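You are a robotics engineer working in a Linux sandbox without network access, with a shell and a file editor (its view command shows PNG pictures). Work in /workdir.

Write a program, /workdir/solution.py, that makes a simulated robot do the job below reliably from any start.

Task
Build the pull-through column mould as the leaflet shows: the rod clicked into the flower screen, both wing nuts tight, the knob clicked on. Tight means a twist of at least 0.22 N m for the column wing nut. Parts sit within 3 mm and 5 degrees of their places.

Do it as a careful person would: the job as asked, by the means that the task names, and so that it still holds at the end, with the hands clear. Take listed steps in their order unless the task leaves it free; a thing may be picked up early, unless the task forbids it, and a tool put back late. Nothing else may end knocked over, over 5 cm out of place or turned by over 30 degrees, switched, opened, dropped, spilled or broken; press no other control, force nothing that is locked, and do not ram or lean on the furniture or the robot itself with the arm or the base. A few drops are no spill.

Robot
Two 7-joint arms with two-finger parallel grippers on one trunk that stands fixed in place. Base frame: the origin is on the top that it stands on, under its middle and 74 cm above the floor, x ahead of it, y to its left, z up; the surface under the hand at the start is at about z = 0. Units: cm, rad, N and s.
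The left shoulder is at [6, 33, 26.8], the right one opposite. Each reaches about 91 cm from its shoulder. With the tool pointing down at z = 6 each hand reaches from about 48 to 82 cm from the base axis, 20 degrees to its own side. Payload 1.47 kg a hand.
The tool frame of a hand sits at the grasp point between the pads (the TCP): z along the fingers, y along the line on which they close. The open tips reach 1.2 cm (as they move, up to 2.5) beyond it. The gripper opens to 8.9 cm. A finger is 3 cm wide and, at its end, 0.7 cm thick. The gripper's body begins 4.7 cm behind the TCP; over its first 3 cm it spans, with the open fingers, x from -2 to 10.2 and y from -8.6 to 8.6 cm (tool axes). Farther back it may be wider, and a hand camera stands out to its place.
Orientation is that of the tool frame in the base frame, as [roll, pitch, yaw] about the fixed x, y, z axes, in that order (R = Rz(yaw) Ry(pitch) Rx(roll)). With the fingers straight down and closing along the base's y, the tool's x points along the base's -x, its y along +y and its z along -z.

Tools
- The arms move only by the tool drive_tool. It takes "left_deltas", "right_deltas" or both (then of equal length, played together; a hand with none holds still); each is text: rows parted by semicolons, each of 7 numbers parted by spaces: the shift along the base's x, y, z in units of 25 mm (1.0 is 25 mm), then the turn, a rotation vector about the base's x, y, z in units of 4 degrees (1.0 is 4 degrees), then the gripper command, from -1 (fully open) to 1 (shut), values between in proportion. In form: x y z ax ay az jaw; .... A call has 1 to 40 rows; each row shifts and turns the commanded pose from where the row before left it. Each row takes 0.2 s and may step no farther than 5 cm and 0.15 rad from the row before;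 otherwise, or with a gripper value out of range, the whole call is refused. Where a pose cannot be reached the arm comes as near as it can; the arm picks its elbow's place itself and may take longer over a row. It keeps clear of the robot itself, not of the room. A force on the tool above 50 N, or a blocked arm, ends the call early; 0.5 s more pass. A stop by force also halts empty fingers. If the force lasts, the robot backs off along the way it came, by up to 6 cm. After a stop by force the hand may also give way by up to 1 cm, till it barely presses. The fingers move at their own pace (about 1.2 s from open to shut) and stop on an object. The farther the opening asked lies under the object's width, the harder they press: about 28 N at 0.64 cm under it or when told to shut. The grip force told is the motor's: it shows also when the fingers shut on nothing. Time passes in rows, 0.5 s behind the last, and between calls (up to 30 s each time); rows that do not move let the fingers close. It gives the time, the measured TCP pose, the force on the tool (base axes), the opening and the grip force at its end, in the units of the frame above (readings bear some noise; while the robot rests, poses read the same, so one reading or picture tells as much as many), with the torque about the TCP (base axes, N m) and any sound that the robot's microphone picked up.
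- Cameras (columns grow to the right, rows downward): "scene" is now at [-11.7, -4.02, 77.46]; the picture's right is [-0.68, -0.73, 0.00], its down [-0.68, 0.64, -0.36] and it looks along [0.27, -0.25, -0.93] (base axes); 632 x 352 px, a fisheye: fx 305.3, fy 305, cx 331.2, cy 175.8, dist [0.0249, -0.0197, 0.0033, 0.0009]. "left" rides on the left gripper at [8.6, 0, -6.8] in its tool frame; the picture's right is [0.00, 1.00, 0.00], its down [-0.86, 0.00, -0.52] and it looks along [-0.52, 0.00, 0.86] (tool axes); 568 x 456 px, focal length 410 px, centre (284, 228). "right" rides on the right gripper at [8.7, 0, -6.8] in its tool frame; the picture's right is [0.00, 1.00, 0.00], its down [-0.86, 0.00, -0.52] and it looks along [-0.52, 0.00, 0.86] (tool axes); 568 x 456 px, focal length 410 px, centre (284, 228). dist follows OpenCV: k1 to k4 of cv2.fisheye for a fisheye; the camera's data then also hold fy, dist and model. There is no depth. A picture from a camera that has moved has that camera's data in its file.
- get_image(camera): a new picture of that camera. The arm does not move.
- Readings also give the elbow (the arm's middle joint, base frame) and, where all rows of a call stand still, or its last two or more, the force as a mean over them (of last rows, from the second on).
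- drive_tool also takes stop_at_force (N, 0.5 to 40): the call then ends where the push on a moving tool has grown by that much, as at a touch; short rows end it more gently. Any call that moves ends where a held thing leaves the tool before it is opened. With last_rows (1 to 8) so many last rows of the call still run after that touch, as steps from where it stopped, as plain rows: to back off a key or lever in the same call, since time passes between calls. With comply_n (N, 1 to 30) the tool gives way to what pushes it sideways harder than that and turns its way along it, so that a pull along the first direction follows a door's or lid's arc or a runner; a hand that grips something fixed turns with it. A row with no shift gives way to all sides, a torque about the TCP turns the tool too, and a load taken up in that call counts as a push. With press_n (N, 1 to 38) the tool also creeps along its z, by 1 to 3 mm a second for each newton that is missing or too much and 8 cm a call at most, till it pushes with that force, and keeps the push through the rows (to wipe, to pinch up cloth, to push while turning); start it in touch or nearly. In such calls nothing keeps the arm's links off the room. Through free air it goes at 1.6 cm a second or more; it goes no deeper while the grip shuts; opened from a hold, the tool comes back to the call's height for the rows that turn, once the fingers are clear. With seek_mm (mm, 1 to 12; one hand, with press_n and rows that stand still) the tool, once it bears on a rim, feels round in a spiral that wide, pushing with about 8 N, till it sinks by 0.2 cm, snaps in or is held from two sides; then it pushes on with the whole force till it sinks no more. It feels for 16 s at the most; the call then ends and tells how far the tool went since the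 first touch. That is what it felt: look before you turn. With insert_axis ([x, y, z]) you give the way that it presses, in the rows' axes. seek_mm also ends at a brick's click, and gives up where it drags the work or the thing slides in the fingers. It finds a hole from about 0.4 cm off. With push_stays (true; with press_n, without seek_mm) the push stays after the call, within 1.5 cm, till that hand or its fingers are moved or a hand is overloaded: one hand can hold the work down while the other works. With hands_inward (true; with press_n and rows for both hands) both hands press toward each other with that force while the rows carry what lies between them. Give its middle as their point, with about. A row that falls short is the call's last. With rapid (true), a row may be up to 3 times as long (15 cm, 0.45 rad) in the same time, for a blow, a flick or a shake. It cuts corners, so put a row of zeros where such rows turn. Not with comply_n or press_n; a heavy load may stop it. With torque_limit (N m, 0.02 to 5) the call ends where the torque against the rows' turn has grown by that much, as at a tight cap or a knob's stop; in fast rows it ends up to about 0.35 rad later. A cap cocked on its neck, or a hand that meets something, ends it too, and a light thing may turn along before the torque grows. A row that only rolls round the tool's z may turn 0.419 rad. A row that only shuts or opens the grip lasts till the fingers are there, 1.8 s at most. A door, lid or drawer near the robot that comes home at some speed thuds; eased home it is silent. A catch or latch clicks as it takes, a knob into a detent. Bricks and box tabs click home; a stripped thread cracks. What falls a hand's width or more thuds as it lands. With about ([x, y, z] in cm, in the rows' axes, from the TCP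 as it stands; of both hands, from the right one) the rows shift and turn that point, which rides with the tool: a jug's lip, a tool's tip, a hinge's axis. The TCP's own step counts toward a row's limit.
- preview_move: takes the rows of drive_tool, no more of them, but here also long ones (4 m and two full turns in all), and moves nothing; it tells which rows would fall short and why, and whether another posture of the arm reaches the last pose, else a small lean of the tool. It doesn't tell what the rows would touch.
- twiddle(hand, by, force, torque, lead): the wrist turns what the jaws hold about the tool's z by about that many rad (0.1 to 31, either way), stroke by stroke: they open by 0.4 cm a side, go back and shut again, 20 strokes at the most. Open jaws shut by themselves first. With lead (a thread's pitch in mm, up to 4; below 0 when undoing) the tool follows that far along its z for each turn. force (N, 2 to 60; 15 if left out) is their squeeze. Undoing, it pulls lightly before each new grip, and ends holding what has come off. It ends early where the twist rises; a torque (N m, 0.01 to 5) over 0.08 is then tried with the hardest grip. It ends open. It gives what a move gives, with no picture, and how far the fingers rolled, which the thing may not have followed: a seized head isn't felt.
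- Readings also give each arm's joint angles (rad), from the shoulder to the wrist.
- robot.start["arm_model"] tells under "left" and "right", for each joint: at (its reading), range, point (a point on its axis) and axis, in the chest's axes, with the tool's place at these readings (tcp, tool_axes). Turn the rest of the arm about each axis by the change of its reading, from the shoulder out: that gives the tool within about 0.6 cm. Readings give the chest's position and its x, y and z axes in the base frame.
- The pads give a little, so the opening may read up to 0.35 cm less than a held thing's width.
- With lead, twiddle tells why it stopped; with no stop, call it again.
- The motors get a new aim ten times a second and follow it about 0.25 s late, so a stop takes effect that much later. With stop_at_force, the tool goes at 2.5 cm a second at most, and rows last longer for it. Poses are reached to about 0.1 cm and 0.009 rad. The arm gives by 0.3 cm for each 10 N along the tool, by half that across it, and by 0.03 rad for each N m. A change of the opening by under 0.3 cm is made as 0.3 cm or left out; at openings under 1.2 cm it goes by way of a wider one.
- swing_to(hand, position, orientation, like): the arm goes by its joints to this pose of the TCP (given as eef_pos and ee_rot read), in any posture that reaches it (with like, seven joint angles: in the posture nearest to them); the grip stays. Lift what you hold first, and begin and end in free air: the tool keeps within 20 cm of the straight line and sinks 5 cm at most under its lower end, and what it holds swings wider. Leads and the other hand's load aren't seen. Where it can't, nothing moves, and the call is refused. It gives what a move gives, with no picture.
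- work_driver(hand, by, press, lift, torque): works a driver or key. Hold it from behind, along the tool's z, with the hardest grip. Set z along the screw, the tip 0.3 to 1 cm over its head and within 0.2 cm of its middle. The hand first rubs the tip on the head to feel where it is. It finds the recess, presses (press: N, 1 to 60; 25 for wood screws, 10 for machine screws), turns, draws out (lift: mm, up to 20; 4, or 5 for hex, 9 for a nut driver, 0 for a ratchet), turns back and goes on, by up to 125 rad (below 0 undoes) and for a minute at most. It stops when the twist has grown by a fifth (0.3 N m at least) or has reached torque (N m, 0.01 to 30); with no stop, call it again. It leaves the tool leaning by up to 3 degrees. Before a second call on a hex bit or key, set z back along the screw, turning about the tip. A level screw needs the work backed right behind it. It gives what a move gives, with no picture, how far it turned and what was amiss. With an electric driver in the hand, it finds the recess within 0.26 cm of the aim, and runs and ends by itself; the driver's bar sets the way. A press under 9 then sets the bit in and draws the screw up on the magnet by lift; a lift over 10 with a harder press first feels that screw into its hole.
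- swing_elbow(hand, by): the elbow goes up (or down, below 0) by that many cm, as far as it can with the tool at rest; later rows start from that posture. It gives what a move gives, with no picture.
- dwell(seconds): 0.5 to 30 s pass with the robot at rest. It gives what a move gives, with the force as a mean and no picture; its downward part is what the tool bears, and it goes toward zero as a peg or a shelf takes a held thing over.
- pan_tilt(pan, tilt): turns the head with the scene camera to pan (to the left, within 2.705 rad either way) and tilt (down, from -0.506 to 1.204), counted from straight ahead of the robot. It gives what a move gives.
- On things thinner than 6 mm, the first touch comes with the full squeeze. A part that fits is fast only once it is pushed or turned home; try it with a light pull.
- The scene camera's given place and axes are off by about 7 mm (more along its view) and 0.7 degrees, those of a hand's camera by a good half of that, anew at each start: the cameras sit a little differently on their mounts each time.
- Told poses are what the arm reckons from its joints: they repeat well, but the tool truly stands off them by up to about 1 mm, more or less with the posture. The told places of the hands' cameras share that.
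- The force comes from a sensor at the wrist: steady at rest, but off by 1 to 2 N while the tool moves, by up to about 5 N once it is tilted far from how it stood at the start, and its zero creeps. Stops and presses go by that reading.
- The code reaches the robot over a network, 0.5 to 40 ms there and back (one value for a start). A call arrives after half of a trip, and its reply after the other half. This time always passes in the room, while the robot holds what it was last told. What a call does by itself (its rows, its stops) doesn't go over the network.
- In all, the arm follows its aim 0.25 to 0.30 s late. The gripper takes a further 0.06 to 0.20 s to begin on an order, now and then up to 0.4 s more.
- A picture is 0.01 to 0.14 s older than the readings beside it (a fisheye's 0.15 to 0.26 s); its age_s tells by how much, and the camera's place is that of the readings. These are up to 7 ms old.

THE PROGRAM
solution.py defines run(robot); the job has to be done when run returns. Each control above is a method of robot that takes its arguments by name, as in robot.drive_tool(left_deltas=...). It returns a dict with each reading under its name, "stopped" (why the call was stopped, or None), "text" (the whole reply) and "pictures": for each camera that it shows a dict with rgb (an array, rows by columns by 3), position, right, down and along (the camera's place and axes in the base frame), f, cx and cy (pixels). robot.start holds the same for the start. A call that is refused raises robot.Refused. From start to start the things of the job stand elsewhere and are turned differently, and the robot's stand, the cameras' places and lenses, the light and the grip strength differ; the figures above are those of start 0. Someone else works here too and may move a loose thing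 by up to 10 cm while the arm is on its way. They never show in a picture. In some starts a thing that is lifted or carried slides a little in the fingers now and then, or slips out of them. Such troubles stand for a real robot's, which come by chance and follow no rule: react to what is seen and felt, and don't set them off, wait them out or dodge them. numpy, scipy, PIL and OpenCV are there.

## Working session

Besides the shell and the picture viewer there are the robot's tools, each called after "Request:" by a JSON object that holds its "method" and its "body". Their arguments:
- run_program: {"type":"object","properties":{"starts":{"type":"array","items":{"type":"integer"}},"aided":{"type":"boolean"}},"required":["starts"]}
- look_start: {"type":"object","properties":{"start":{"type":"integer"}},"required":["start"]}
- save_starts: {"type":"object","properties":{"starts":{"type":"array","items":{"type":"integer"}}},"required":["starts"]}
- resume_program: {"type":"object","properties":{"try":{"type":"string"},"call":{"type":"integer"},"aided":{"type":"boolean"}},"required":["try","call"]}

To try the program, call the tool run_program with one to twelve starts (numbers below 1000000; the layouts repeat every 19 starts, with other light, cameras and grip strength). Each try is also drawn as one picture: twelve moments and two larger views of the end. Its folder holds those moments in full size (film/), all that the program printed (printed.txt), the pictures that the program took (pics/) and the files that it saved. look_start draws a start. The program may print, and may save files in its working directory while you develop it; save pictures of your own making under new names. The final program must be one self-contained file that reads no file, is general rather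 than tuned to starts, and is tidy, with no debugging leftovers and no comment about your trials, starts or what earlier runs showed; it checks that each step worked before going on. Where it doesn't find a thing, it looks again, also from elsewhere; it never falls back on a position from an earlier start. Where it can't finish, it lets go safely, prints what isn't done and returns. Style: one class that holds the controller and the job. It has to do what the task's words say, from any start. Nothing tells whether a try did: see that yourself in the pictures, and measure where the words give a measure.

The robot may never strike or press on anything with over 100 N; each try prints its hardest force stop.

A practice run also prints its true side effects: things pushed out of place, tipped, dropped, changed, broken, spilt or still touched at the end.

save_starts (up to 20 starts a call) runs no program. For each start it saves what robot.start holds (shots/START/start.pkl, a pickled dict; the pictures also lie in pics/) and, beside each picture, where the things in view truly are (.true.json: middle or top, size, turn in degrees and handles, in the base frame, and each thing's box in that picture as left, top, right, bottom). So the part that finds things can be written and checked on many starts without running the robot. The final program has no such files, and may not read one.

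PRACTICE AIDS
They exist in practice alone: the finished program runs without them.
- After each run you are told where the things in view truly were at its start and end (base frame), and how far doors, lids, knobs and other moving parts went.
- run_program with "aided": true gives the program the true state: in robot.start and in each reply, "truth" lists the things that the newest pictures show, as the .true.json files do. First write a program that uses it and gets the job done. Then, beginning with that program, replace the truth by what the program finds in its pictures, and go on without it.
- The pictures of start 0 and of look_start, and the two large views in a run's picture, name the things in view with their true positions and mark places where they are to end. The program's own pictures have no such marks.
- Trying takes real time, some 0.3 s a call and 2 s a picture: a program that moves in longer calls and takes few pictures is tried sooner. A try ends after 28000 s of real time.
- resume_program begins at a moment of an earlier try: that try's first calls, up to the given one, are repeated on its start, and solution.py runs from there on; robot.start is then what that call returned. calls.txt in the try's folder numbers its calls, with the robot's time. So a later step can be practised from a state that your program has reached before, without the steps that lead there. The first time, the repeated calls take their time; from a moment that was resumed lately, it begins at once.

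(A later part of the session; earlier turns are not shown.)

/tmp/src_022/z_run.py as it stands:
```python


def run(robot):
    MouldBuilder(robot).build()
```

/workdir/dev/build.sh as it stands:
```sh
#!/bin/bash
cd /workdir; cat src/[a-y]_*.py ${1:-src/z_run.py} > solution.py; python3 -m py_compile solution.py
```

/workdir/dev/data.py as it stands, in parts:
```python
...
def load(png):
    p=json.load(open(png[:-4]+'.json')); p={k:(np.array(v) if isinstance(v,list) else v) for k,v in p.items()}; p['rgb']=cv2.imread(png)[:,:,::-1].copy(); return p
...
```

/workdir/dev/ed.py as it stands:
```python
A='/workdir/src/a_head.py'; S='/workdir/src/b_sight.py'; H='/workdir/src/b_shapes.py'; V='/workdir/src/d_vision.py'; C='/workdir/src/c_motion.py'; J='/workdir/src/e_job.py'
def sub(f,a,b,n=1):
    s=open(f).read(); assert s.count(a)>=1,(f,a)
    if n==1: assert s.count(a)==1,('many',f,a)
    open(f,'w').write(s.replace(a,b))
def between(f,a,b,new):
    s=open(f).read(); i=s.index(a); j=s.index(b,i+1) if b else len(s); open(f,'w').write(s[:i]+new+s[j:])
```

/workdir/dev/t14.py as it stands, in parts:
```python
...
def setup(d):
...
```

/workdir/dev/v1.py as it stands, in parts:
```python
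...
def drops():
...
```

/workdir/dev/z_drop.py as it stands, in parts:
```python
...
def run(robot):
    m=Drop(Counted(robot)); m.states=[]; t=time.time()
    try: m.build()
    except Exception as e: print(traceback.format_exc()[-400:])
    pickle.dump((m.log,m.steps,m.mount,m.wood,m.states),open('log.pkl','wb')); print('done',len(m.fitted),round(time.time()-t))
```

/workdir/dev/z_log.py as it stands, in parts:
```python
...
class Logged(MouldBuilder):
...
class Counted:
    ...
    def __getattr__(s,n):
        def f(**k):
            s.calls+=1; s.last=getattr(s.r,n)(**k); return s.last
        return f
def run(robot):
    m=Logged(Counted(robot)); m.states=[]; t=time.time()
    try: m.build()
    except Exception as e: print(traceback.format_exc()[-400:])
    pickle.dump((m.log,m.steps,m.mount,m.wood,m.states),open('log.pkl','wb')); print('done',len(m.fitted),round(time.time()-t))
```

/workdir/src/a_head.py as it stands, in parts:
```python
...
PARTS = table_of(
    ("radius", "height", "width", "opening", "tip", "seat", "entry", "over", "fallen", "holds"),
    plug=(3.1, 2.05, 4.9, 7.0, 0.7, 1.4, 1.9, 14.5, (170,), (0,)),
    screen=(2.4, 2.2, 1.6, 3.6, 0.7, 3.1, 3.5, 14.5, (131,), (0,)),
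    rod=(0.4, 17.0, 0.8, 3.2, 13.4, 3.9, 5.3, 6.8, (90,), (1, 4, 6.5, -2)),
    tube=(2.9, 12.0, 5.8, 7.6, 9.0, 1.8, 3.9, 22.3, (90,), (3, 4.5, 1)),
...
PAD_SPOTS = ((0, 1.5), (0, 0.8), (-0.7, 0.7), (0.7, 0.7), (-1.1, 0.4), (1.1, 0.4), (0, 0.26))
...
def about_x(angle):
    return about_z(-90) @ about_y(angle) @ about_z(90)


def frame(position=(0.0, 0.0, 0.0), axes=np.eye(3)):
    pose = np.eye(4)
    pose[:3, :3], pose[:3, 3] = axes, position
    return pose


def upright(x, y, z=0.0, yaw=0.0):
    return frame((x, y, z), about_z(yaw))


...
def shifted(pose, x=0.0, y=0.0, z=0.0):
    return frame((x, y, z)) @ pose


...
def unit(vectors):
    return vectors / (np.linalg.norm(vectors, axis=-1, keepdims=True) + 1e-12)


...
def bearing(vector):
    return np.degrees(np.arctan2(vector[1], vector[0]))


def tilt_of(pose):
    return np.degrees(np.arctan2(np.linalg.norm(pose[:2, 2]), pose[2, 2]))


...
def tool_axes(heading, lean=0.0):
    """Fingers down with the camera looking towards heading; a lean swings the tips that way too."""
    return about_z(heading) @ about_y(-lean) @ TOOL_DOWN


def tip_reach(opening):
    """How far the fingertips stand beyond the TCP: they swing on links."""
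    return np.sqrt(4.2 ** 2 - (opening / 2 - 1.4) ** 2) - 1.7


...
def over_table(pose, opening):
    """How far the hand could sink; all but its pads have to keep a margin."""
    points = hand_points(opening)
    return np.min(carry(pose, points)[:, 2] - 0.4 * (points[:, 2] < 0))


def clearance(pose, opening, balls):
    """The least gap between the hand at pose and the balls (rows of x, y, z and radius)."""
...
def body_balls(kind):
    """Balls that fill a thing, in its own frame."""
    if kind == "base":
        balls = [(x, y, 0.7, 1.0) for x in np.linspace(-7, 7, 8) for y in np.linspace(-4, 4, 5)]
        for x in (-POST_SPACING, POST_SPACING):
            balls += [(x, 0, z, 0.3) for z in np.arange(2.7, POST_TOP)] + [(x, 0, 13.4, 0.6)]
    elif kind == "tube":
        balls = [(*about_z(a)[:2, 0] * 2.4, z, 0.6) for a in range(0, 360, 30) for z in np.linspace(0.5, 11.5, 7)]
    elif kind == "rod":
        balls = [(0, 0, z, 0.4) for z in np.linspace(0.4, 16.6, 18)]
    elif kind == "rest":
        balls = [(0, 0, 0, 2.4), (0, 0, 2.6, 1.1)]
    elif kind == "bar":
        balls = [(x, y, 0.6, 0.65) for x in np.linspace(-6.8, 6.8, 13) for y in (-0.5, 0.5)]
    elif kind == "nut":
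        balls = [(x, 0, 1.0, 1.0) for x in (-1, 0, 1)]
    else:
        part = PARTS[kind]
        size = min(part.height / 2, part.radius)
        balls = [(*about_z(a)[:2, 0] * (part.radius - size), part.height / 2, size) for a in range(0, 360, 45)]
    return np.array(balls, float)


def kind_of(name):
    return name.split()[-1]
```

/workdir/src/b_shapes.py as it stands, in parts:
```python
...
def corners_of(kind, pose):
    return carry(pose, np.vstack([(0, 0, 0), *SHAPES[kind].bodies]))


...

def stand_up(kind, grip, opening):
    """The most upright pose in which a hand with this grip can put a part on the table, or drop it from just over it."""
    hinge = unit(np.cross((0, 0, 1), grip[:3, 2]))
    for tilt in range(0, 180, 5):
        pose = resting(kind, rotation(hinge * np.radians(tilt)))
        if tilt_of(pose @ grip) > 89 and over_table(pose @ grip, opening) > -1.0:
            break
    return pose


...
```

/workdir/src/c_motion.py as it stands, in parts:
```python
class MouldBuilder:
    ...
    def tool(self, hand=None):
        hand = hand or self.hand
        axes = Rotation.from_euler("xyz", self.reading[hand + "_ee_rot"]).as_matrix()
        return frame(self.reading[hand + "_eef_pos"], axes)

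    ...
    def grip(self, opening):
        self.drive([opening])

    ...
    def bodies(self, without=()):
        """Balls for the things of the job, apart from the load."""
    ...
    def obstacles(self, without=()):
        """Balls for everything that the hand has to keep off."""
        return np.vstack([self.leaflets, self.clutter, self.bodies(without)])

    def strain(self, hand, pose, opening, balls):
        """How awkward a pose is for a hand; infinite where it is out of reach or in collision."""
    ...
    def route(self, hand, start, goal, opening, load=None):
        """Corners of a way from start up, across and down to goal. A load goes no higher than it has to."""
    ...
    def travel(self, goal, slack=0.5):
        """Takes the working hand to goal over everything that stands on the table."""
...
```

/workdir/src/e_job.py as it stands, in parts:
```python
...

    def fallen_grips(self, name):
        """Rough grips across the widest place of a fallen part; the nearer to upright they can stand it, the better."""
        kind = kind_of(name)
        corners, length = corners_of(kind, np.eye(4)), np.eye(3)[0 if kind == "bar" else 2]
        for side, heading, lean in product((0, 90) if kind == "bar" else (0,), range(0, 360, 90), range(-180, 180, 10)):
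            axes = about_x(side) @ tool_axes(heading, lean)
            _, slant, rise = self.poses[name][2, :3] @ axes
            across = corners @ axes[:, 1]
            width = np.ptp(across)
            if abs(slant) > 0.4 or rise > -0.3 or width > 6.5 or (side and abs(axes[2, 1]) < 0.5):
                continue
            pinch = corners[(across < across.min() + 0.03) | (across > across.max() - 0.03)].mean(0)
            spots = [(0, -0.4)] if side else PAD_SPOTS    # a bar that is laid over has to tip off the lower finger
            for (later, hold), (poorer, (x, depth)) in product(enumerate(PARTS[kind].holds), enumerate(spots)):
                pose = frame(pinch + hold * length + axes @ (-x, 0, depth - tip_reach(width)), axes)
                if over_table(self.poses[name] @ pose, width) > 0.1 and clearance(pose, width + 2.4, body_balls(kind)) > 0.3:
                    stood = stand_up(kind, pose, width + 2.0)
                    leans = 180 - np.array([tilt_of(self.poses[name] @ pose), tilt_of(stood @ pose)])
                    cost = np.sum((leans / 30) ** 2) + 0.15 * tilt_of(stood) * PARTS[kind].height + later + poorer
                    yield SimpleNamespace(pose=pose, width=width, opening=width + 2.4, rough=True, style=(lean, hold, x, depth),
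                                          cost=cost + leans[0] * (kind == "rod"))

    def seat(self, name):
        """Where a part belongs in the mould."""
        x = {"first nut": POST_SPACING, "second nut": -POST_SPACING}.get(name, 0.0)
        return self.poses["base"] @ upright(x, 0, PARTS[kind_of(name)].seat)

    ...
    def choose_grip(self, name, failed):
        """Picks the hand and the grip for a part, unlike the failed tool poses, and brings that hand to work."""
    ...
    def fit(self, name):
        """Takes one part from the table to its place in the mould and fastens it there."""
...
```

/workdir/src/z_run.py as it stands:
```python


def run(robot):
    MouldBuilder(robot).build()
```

```bash
cd /workdir/dev && python3 -c "
import pickle
a=pickle.load(open('/tmp/fit1.pkl','rb')); a.update(pickle.load(open('/tmp/fit2.pkl','rb'))); a={k:v for k,v in a.items() if abs(v[1,3]-k[1][1])<12}; pickle.dump(a,open('/tmp/fit.pkl','wb'))"
cat > t18.py <<'EOF'
from t14 import *
class P(M):
    def use(s,h): s.hand=h
    def in_reach(s,w): return True
for d in drops():
    key=(d.run,tuple(d.o['centre']))
    if key not in FIT or d.o['tilt']<25: continue
    m=setup(d); m.__class__=P; p=m.poses[d.name]=FIT[key]; out=f"{d.run[9:]} {d.kind} {d.o['tilt']} {d.o['centre']} {p[:3,2].round(1)}|"
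    try:
        g=m.choose_grip(d.name,[]); st=stand_up(d.kind,g.pose,g.width+2)
        if tilt_of(st)<12: continue
        out+=f" {m.hand[0]} {'R'*g.rough} {g.style} w{g.width:.1f} pick {180-tilt_of(p@g.pose):.0f} put {180-tilt_of(st@g.pose):.0f} res {tilt_of(st):.0f}"
    except RuntimeError as e: out+=' NONE'
    G=list(m.fallen_grips(d.name)); out+=f' n{len(G)} bestres {min([tilt_of(stand_up(d.kind,g.pose,g.width+2)) for g in G],default=-1):.0f}'
    for n,b in [('leaf',m.leaflets),('clut',m.clutter)]+[(n,m.bodies([k for k in m.poses if k!=n])) for n in m.poses if n!=d.name]:
        c=[clearance(p@g.pose,g.opening,b) for g in G]
        if c and np.mean(np.array(c)<.25)>.3: out+=f' {n}:{np.mean(np.array(c)<.25):.1f}/{max(c):.1f}'
    print(out)
EOF
python3 t18.py | sort -k2,2 -s
```

```text
37 bar 90 [28.1, -13.7, 1.1] [ 0.8  0.6 -0. ]| r R (-170, -3, 0, -0.4) w1.2 pick 10 put 60 res 30 n98 bestres 20 rest:0.5/5.0 rod:0.5/5.0
26 knob 111 [42.4, -15.4, 3.0] [-0.4 -0.8 -0.3]| NONE n164 bestres 0 base:1.0/0.1 screen:0.3/1.5
36 knob 87 [8.6, -18.1, 1.3] [-0.2 -1.   0. ]| r R (100, 0, 0, 0.8) w2.7 pick 12 put 45 res 55 n85 bestres 0
19 nut 90 [51.7, -33.1, 0.8] [0.8 0.6 0. ]| NONE n0 bestres -1
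20 nut 90 [31.1, 0.4, 0.8] [ 0.3 -1.   0. ]| NONE n0 bestres -1
31 nut 90 [43.1, -48.1, 0.8] [ 1.   0.2 -0. ]| NONE n0 bestres -1
34 nut 90 [42.5, -23.4, 2.2] [ 0.9  0.4 -0.1]| r R (-90, 0, -1.1, 0.4) w3.7 pick 7 put 75 res 15 n144 bestres 0 base:0.9/0.3
36 nut 180 [22.7, -34.1, 1.0] [-0. -0. -1.]| r R (-140, 0, 0.7, 0.7) w1.6 pick 40 put 65 res 75 n90 bestres 0
36 nut 75 [37.6, -32.8, 1.0] [0.5 0.9 0. ]| NONE n0 bestres -1
34 plug 170 [38.1, -1.1, 1.0] [-0.   0.2 -1. ]| r R (130, 0, -0.7, 0.7) w6.2 pick 51 put 45 res 85 n200 bestres 0 rod:0.4/4.9
36 plug 171 [46.6, -13.1, 1.0] [ 0.2  0.  -1. ]| l R (170, 0, -0.7, 0.7) w6.2 pick 0 put 45 res 125 n200 bestres 0 rest:0.4/3.9 tube:0.7/1.8 rod:0.7/5.0
19 rod 90 [32.6, -12.6, 0.4] [-0.7 -0.7 -0. ]| NONE n8 bestres 0 base:0.8/1.0 screen:0.8/1.7
31 rod 85 [43.2, -24.2, 2.0] [-1.  -0.   0.1]| NONE n523 bestres 0 base:1.0/0.2 bar:0.4/5.0
36 screen 131 [48.3, -23.6, 1.3] [-0.6  0.4 -0.7]| r R (-120, 0, 1.1, 0.4) w4.8 pick 11 put 65 res 55 n125 bestres 0 leaf:0.4/3.8 base:0.9/0.5 tube:0.5/1.4
37 screen 131 [6.6, 17.0, 1.3] [ 0.4 -0.7 -0.7]| l R (-100, 0, 0, 0.8) w4.8 pick 31 put 65 res 35 n125 bestres 0
20 tube 90 [43.5, 21.9, 2.9] [ 0.3 -1.  -0. ]| NONE n412 bestres 0 leaf:1.0/-0.8
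36 tube 90 [49.5, -11.8, 2.9] [ 0.3  1.  -0. ]| NONE n412 bestres 0 leaf:1.0/0.7
```

```bash
cd /workdir/dev && python3 - <<'EOF'
from ed import *
between(J,'    def fallen_grips','    def seat(','''    def fallen_grips(self, name):
        """Rough grips across the widest place of a fallen part; the nearer to upright they can stand it, the better."""
        kind, lying = kind_of(name), self.poses[name]
        part, length = PARTS[kind], np.eye(3)[0 if kind == "bar" else 2]
        on_the_way = np.vstack([body_balls(kind) - (*height * lying[2, :3], 0) for height in range(4)])
        for side, heading, lean in product((0, 90) if kind == "bar" else (0,), range(0, 360, 15), range(-180, 180, 10)):
            axes = about_x(side) @ tool_axes(heading, lean)
            _, slant, rise = lying[2, :3] @ axes
            pinch, width = pinch_of(kind, axes[:, 1]) if abs(slant) < 0.52 and rise < -0.3 else (None, np.inf)
            if width > 6.5:
                continue
            spots = [(0, -0.4)] if side else PAD_SPOTS    # a bar that is laid over has to tip off the lower finger
            for later, hold in enumerate(part.holds):
                poses = [frame(pinch + hold * length + axes @ (-x, 0, depth - tip_reach(width)), axes) for x, depth in spots]
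                for poorer, pose in [(poorer, pose) for poorer, pose in enumerate(poses) if over_table(lying @ pose, width) > 0.1
                                     and clearance(pose, width + 2.4, on_the_way) > 0.3][:3]:
                    stood = stand_up(kind, pose, width + 2.0)
                    leans = 180 - np.array([tilt_of(lying @ pose), tilt_of(stood @ pose)])
                    tipping = max(0.0, tilt_of(stood) - bearing((part.height, part.width)) / 2)
                    cost = np.sum((leans / 30) ** 2) + 0.1 * tilt_of(stood) + 0.2 * tipping * part.height
                    cost += later + 1.5 * poorer + 12 * abs(slant) + leans[0] * (kind == "rod")
                    yield SimpleNamespace(pose=pose, width=width, opening=width + 2.4, rough=True, style=(lean, hold, poorer, round(slant, 1)), cost=cost)

''')
sub(H,'def stand_up(','''def pinch_of(kind, line):
    """The middle and width of a part between pads that close along a line; infinitely wide where they would skid."""
    corners = corners_of(kind, np.eye(4))
    a, b = (corners[reach > reach.max() - 0.03].mean(0) for reach in (corners @ line, -corners @ line))
    return (a + b) / 2, np.ptp(corners @ line) if unit(a - b) @ line > 0.92 else np.inf


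def stand_up(''')
sub(H,'hinge = unit(np.cross((0, 0, 1), grip[:3, 2]))','hinge = unit(np.cross((0, 0, 1), grip[:3, 2] - 0.01 * grip[:3, 0]))')
sub(A,'balls = [(x, y, 0.7, 1.0) for x in np.linspace(-7, 7, 8) for y in np.linspace(-4, 4, 5)]','balls = [(x, y, 0.6, 0.85) for x in np.linspace(-7.2, 7.2, 10) for y in np.linspace(-4.2, 4.2, 6)]')
EOF
./build.sh dev/z_log.py; time python3 t18.py | sort -k2,2 -s
```

```text
37 bar 90 [28.1, -13.7, 1.1] [ 0.8  0.6 -0. ]| r R (-170, -3, 0, np.float64(0.0)) w1.2 pick 10 put 60 res 30 n98 bestres 20 rest:0.5/5.0 rod:0.5/5.0
26 knob 111 [42.4, -15.4, 3.0] [-0.4 -0.8 -0.3]| NONE n354 bestres 0 base:1.0/-0.2 screen:0.4/1.5
36 knob 87 [8.6, -18.1, 1.3] [-0.2 -1.   0. ]| r R (100, 0, 1, np.float64(-0.0)) w2.7 pick 12 put 45 res 55 n127 bestres 0
19 nut 90 [51.7, -33.1, 0.8] [0.8 0.6 0. ]| NONE n30 bestres 0 leaf:1.0/-0.8
20 nut 90 [31.1, 0.4, 0.8] [ 0.3 -1.   0. ]| r R (-140, 0, 4, np.float64(0.0)) w3.7 pick 50 put 70 res 70 n30 bestres 0 rod:0.9/2.5
31 nut 90 [43.1, -48.1, 0.8] [ 1.   0.2 -0. ]| r R (-90, 0, 4, np.float64(-0.1)) w3.7 pick 5 put 75 res 15 n10 bestres 15
34 nut 90 [42.5, -23.4, 2.2] [ 0.9  0.4 -0.1]| NONE n208 bestres 0 base:0.9/0.6
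36 nut 180 [22.7, -34.1, 1.0] [-0. -0. -1.]| r R (-140, 0, 3, np.float64(-0.0)) w1.6 pick 40 put 65 res 75 n192 bestres 70
36 nut 75 [37.6, -32.8, 1.0] [0.5 0.9 0. ]| NONE n6 bestres 15 base:1.0/0.2
34 plug 170 [38.1, -1.1, 1.0] [-0.   0.2 -1. ]| r R (-130, 0, 3, np.float64(0.1)) w6.2 pick 43 put 70 res 60 n770 bestres 55 rod:0.5/5.0
36 plug 171 [46.6, -13.1, 1.0] [ 0.2  0.  -1. ]| l R (170, 0, 2, np.float64(-0.0)) w6.2 pick 0 put 45 res 125 n770 bestres 55 rest:0.4/4.8 tube:0.9/2.3 rod:0.7/5.0
19 rod 90 [32.6, -12.6, 0.4] [-0.7 -0.7 -0. ]| NONE n8 bestres 0 base:0.8/1.0 screen:0.8/1.7
31 rod 85 [43.2, -24.2, 2.0] [-1.  -0.   0.1]| NONE n1270 bestres 0 base:1.0/0.5 bar:0.4/5.0
36 screen 131 [48.3, -23.6, 1.3] [-0.6  0.4 -0.7]| NONE n265 bestres 20 leaf:0.5/5.0 base:0.7/1.8 tube:0.4/2.1
37 screen 131 [6.6, 17.0, 1.3] [ 0.4 -0.7 -0.7]| l R (-100, 0, 1, np.float64(0.0)) w4.8 pick 31 put 65 res 35 n265 bestres 20
real	0m35.167s
user	0m35.313s
sys	0m0.052s
```

```bash
cd /workdir/dev && sed -i 's/s.calls+=1; s.last/s.calls+=n!="preview_move"; s.last/' z_log.py && sed -i 's/, round(slant, 1))/)/' ../src/e_job.py && python3 - <<'EOF'
s=open('z_log.py').read()
s=s.replace('def run(robot):\n    m=Logged(','''class Tip(Logged):
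    done=()
    def bring_over(self):
        name=self.load.name
        if name in self.done: return super().bring_over()
        self.done+=(name,); rng=np.random.default_rng(int(abs(self.tool()[0,3])*100)); k=kind_of(name)
        for _ in range(300):
            lean=-rng.uniform(*{'plug':(95,110),'screen':(85,100),'rod':(50,70),'tube':(70,90)}.get(k,(65,90)))
            g=frame((*(self.tool()[:2,3]+rng.normal(0,5,2)),0),tool_axes(rng.uniform(0,360),lean))
            g=shifted(g,z=1.5-min(over_table(g,8.9),corners_of(k,g@self.load.pose)[:,2].min()))
            b=self.obstacles()
            if distance.cdist(corners_of(k,g@self.load.pose)[:,:2],b[:,:2]).min()>4 and self.strain(self.hand,g,8.9,b)<3 and self.in_reach(self.route(self.hand,self.aim[self.hand],g,self.load.width,self.load)): break
        else: return super().bring_over()
        self.travel(g); self.load=None; self.grip(8.9); self.poses[name]=upright(*g[:2,3]); raise RuntimeError('tip '+name)
    def run_down(self,name): self.rise(4.)
    def tighten(self,*a): pass
def run(robot):
    m=Tip(''')
open('z_tip.py','w').write(s)
EOF
./build.sh dev/z_tip.py; cp -r ../src /tmp/src_025
```

```text
(no output)
```

Request:
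{"method": "run_program", "body": {"starts": [0,1,5,12], "aided": true}}

```text
start 0: the program ran to its end; ended at 3144 s after 2149 calls; force stops 0; side effects: soap stamp leaflet was pushed out of place; picture: runs/025_start0/film.png
truly, at the start (base frame, cm): column mould base middle [38.9, -21.6, 8.5], turned -66.0 degrees; silicone end plug middle [14.7, -19.4, 1.0], turned 129.0 degrees; flower screen middle [24.1, -10.0, 1.1], turned 160.0 degrees; mould tube middle [38.2, 9.7, 6.0], turned -138.0 degrees; guide bar middle [39.7, -39.1, 0.6], turned -5.0 degrees; pull rod middle [38.5, -3.7, 9.0], turned -62.0 degrees; pull knob middle [50.2, -24.6, 1.4], turned -151.0 degrees; column wing nut middle [19.4, -32.5, 1.0], turned -132.0 degrees; rod rest middle [38.5, -3.7, 1.8], turned -62.0 degrees; letter i block middle [29.8, 16.5, 1.2], turned -90.0 degrees; column mould leaflet middle [63.2, -25.2, 13.3], turned -90.0 degrees; letter k block middle [23.3, 16.5, 1.2], turned 90.0 degrees; letter e block middle [29.8, 22.0, 1.2], turned -90.0 degrees; letter o block middle [23.3, 22.0, 1.2], turned -90.0 degrees
truly, at the end (base frame, cm): column mould base middle [38.7, -22.0, 8.5], turned -68.0 degrees; silicone end plug middle [38.7, -21.9, 2.4], turned 171.0 degrees; flower screen middle [38.7, -22.0, 4.2], turned -152.0 degrees; mould tube middle [38.7, -21.9, 7.8], turned 64.0 degrees; guide bar middle [38.7, -21.9, 14.4], turned -68.0 degrees; pull rod middle [38.7, -22.0, 12.3], turned 111.0 degrees; pull knob middle [38.7, -22.0, 20.8], turned -25.0 degrees; column wing nut middle [36.5, -16.4, 16.6], turned 22.0 degrees; column wing nut middle [46.7, -36.3, 1.0], turned -2.0 degrees; column mould leaflet middle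 [63.2, -25.2, 13.3], turned -90.0 degrees; rod rest middle [41.0, -6.2, 1.8], turned -70.0 degrees; blender stand base middle [36.8, 94.8, 1.5], turned -90.0 degrees
Trying again: the left hand did not get to [  8.1 -13.8  13.2].
Trying again: tip screen.
Trying again: tip rod.
Trying again: tip tube.
Trying again: tip bar.
Trying again: could not get hold of the bar.
Trying again: tip first nut.
Trying again: could not get hold of the first nut.
Trying again: tip second nut.
Trying again: no hand can take the knob where it is.
Trying again: no hand can take the knob where it is.
Trying again: tip knob.
done 8 3195

start 1: the program ran to its end; ended at 980 s after 652 calls; force stops 0; side effects: none; picture: runs/025_start1/film.png
truly, at the start (base frame, cm): column mould base middle [36.6, -22.2, 8.5], turned -94.0 degrees; silicone end plug middle [12.0, -19.5, 1.0], turned 147.0 degrees; flower screen middle [48.6, -20.4, 1.1], turned -41.0 degrees; mould tube middle [31.7, 10.9, 6.0], turned 99.0 degrees; guide bar middle [47.1, -43.4, 0.6], turned 178.0 degrees; pull rod middle [33.2, -3.1, 9.0], turned -92.0 degrees; pull knob middle [47.6, -13.2, 1.4], turned -4.0 degrees; column wing nut middle [26.7, -36.3, 1.0], turned -150.0 degrees; column mould leaflet middle [65.1, -14.3, 13.3], turned -90.0 degrees; rod rest middle [33.2, -3.1, 1.8], turned -92.0 degrees; letter k block middle [23.3, 16.5, 1.2], turned 90.0 degrees; letter e block middle [29.8, 22.0, 1.2], turned -90.0 degrees; letter o block middle [23.3, 22.0, 1.2], turned -90.0 degrees; soap stamp leaflet middle [56.7, 33.5, 13.3], turned -90.0 degrees
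truly, at the end (base frame, cm): column mould base middle [36.6, -22.2, 8.5], turned -94.0 degrees; silicone end plug middle [36.6, -22.2, 2.5], turned 146.0 degrees; flower screen middle [36.6, -22.2, 4.3], turned -44.0 degrees; mould tube middle [25.8, 17.4, 2.9], turned -7.0 degrees; guide bar middle [47.1, -43.4, 0.6], turned 178.0 degrees; pull rod middle [32.4, -2.7, 9.0], turned 108.0 degrees; pull knob middle [47.6, -13.2, 1.4], turned -4.0 degrees; column wing nut middle [26.7, -36.3, 1.0], turned -150.0 degrees; column wing nut middle [26.6, -9.5, 1.0], turned -167.0 degrees; letter i block middle [30.0, 16.5, 1.2], turned -87.0 degrees; rod rest middle [33.5, -3.2, 1.8], turned -93.0 degrees; letter k block middle [21.8, 16.4, 1.2], turned 88.0 degrees; letter e block middle [30.9, 22.0, 1.2], turned -109.0 degrees; letter o block middle [22.5, 22.2, 1.2], turned -96.0 degrees
Trying again: the left hand did not get to [ 10.2 -18.8   9.7].
Trying again: tip rod.
Trying again: no hand can take the rod where it is.
Trying again: no hand can take the rod where it is.
Stopped: the rod is nowhere to be seen. Not done: rod, tube, bar, first nut, second nut, knob.
done 2 917

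start 5: the program ran to its end; ended at 978 s after 887 calls; force stops 0; side effects: cm rod is still touched; pressed on making bench with the arm or base; picture: runs/025_start5/film.png
truly, at the start (base frame, cm): column mould base middle [39.9, -26.8, 8.5], turned 3.0 degrees; silicone end plug middle [22.5, 0.1, 1.0], turned 57.0 degrees; flower screen middle [39.7, -14.7, 1.1], turned 140.0 degrees; mould tube middle [40.8, 9.3, 6.0], turned 36.0 degrees; guide bar middle [17.0, -16.7, 0.6], turned 141.0 degrees; pull rod middle [37.8, -0.5, 9.0], turned -76.0 degrees; pull knob middle [44.0, -37.4, 1.4], turned -139.0 degrees; column wing nut middle [50.3, -11.8, 1.0], turned 150.0 degrees; column wing nut middle [32.8, -38.9, 1.0], turned 23.0 degrees; rod rest middle [37.8, -0.5, 1.8], turned -76.0 degrees; column mould leaflet middle [64.9, -22.1, 13.3], turned -90.0 degrees; letter k block middle [23.3, 21.5, 1.2], turned 90.0 degrees; letter e block middle [29.8, 27.0, 1.2], turned -90.0 degrees
truly, at the end (base frame, cm): column mould base middle [39.9, -26.8, 8.5], turned 3.0 degrees; silicone end plug middle [39.9, -26.8, 2.4], turned -65.0 degrees; flower screen middle [39.9, -26.8, 4.2], turned -34.0 degrees; mould tube middle [40.8, 9.3, 6.0], turned 36.0 degrees; guide bar middle [17.0, -16.7, 0.6], turned 141.0 degrees; pull rod middle [30.1, -4.8, 13.9], turned 6.0 degrees; pull knob middle [44.0, -37.4, 1.4], turned -139.0 degrees; column wing nut middle [50.3, -11.8, 1.0], turned 150.0 degrees; column wing nut middle [32.8, -38.9, 1.0], turned 23.0 degrees; rod rest middle [36.9, -0.3, 1.8], turned -80.0 degrees; letter k block middle [23.3, 21.5, 1.2], turned 90.0 degrees; letter e block middle [29.8, 27.0, 1.2], turned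 -90.0 degrees; letter o block middle [23.3, 27.0, 1.2], turned -90.0 degrees; column mould leaflet middle [64.9, -22.1, 13.3], turned -90.0 degrees; holder arm middle [35.3, 78.3, 0.7], turned -180.0 degrees; stamp holder middle [26.8, 38.5, 1.8], turned -90.0 degrees
Trying again: the plug slipped out of the fingers.
Trying again: tip screen.
Trying again: tip rod.
Trying again: the right hand did not get to [28.1 -9.1 12.5].
Trying again: the right hand did not get to [25.1 -6.2 12.4].
Stopped: the right hand did not get to [25.1 -6.2 12.5]. Not done: rod, tube, bar, first nut, second nut, knob.
The hand is not clear: the right hand did not get to [25.1 -6.2 12.5].
done 2 1006

start 12: the program ran to its end; ended at 1114 s after 828 calls; force stops 0; side effects: none; picture: runs/025_start12/film.png
truly, at the start (base frame, cm): column mould base middle [37.2, -27.3, 8.5], turned -141.0 degrees; silicone end plug middle [18.6, -14.2, 1.0], turned 10.0 degrees; flower screen middle [20.2, 4.7, 1.1], turned -68.0 degrees; mould tube middle [43.5, -3.3, 6.0], turned 85.0 degrees; guide bar middle [21.9, -28.1, 0.6], turned -78.0 degrees; pull rod middle [33.8, -10.0, 9.0], turned -116.0 degrees; pull knob middle [45.4, -14.9, 1.4], turned 163.0 degrees; column wing nut middle [37.8, -43.8, 1.0], turned 51.0 degrees; rod rest middle [33.8, -10.0, 1.8], turned -116.0 degrees; column mould leaflet middle [64.2, -20.8, 13.3], turned -88.0 degrees; letter k block middle [23.3, 16.5, 1.2], turned 90.0 degrees; letter e block middle [29.8, 22.0, 1.2], turned -90.0 degrees
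truly, at the end (base frame, cm): column mould base middle [37.2, -27.3, 8.5], turned -141.0 degrees; silicone end plug middle [37.3, -27.3, 2.4], turned 65.0 degrees; flower screen middle [37.2, -27.3, 4.2], turned -66.0 degrees; mould tube middle [37.2, -27.3, 7.8], turned 133.0 degrees; guide bar middle [37.3, -27.3, 14.4], turned 39.0 degrees; pull rod middle [37.2, -27.3, 12.3], turned -88.0 degrees; pull knob middle [37.2, -27.3, 20.8], turned -48.0 degrees; column wing nut middle [32.5, -31.1, 16.6], turned -171.0 degrees; column wing nut middle [41.9, -23.6, 16.6], turned 9.0 degrees; column mould leaflet middle [64.2, -20.8, 13.3], turned -88.0 degrees; rod rest middle [33.8, -10.0, 1.8], turned -116.0 degrees; holder arm middle [35.3, 73.3, 0.7], turned -180.0 degrees; blender stand base middle [36.8, 94.8, 1.5], turned -90.0 degrees
Trying again: tip plug.
Trying again: the right hand did not get to [15.3  4.8  8.5].
Trying again: tip rod.
Trying again: tip tube.
Trying again: tip bar.
Trying again: tip first nut.
Trying again: tip second nut.
Trying again: tip knob.
done 8 1095
```

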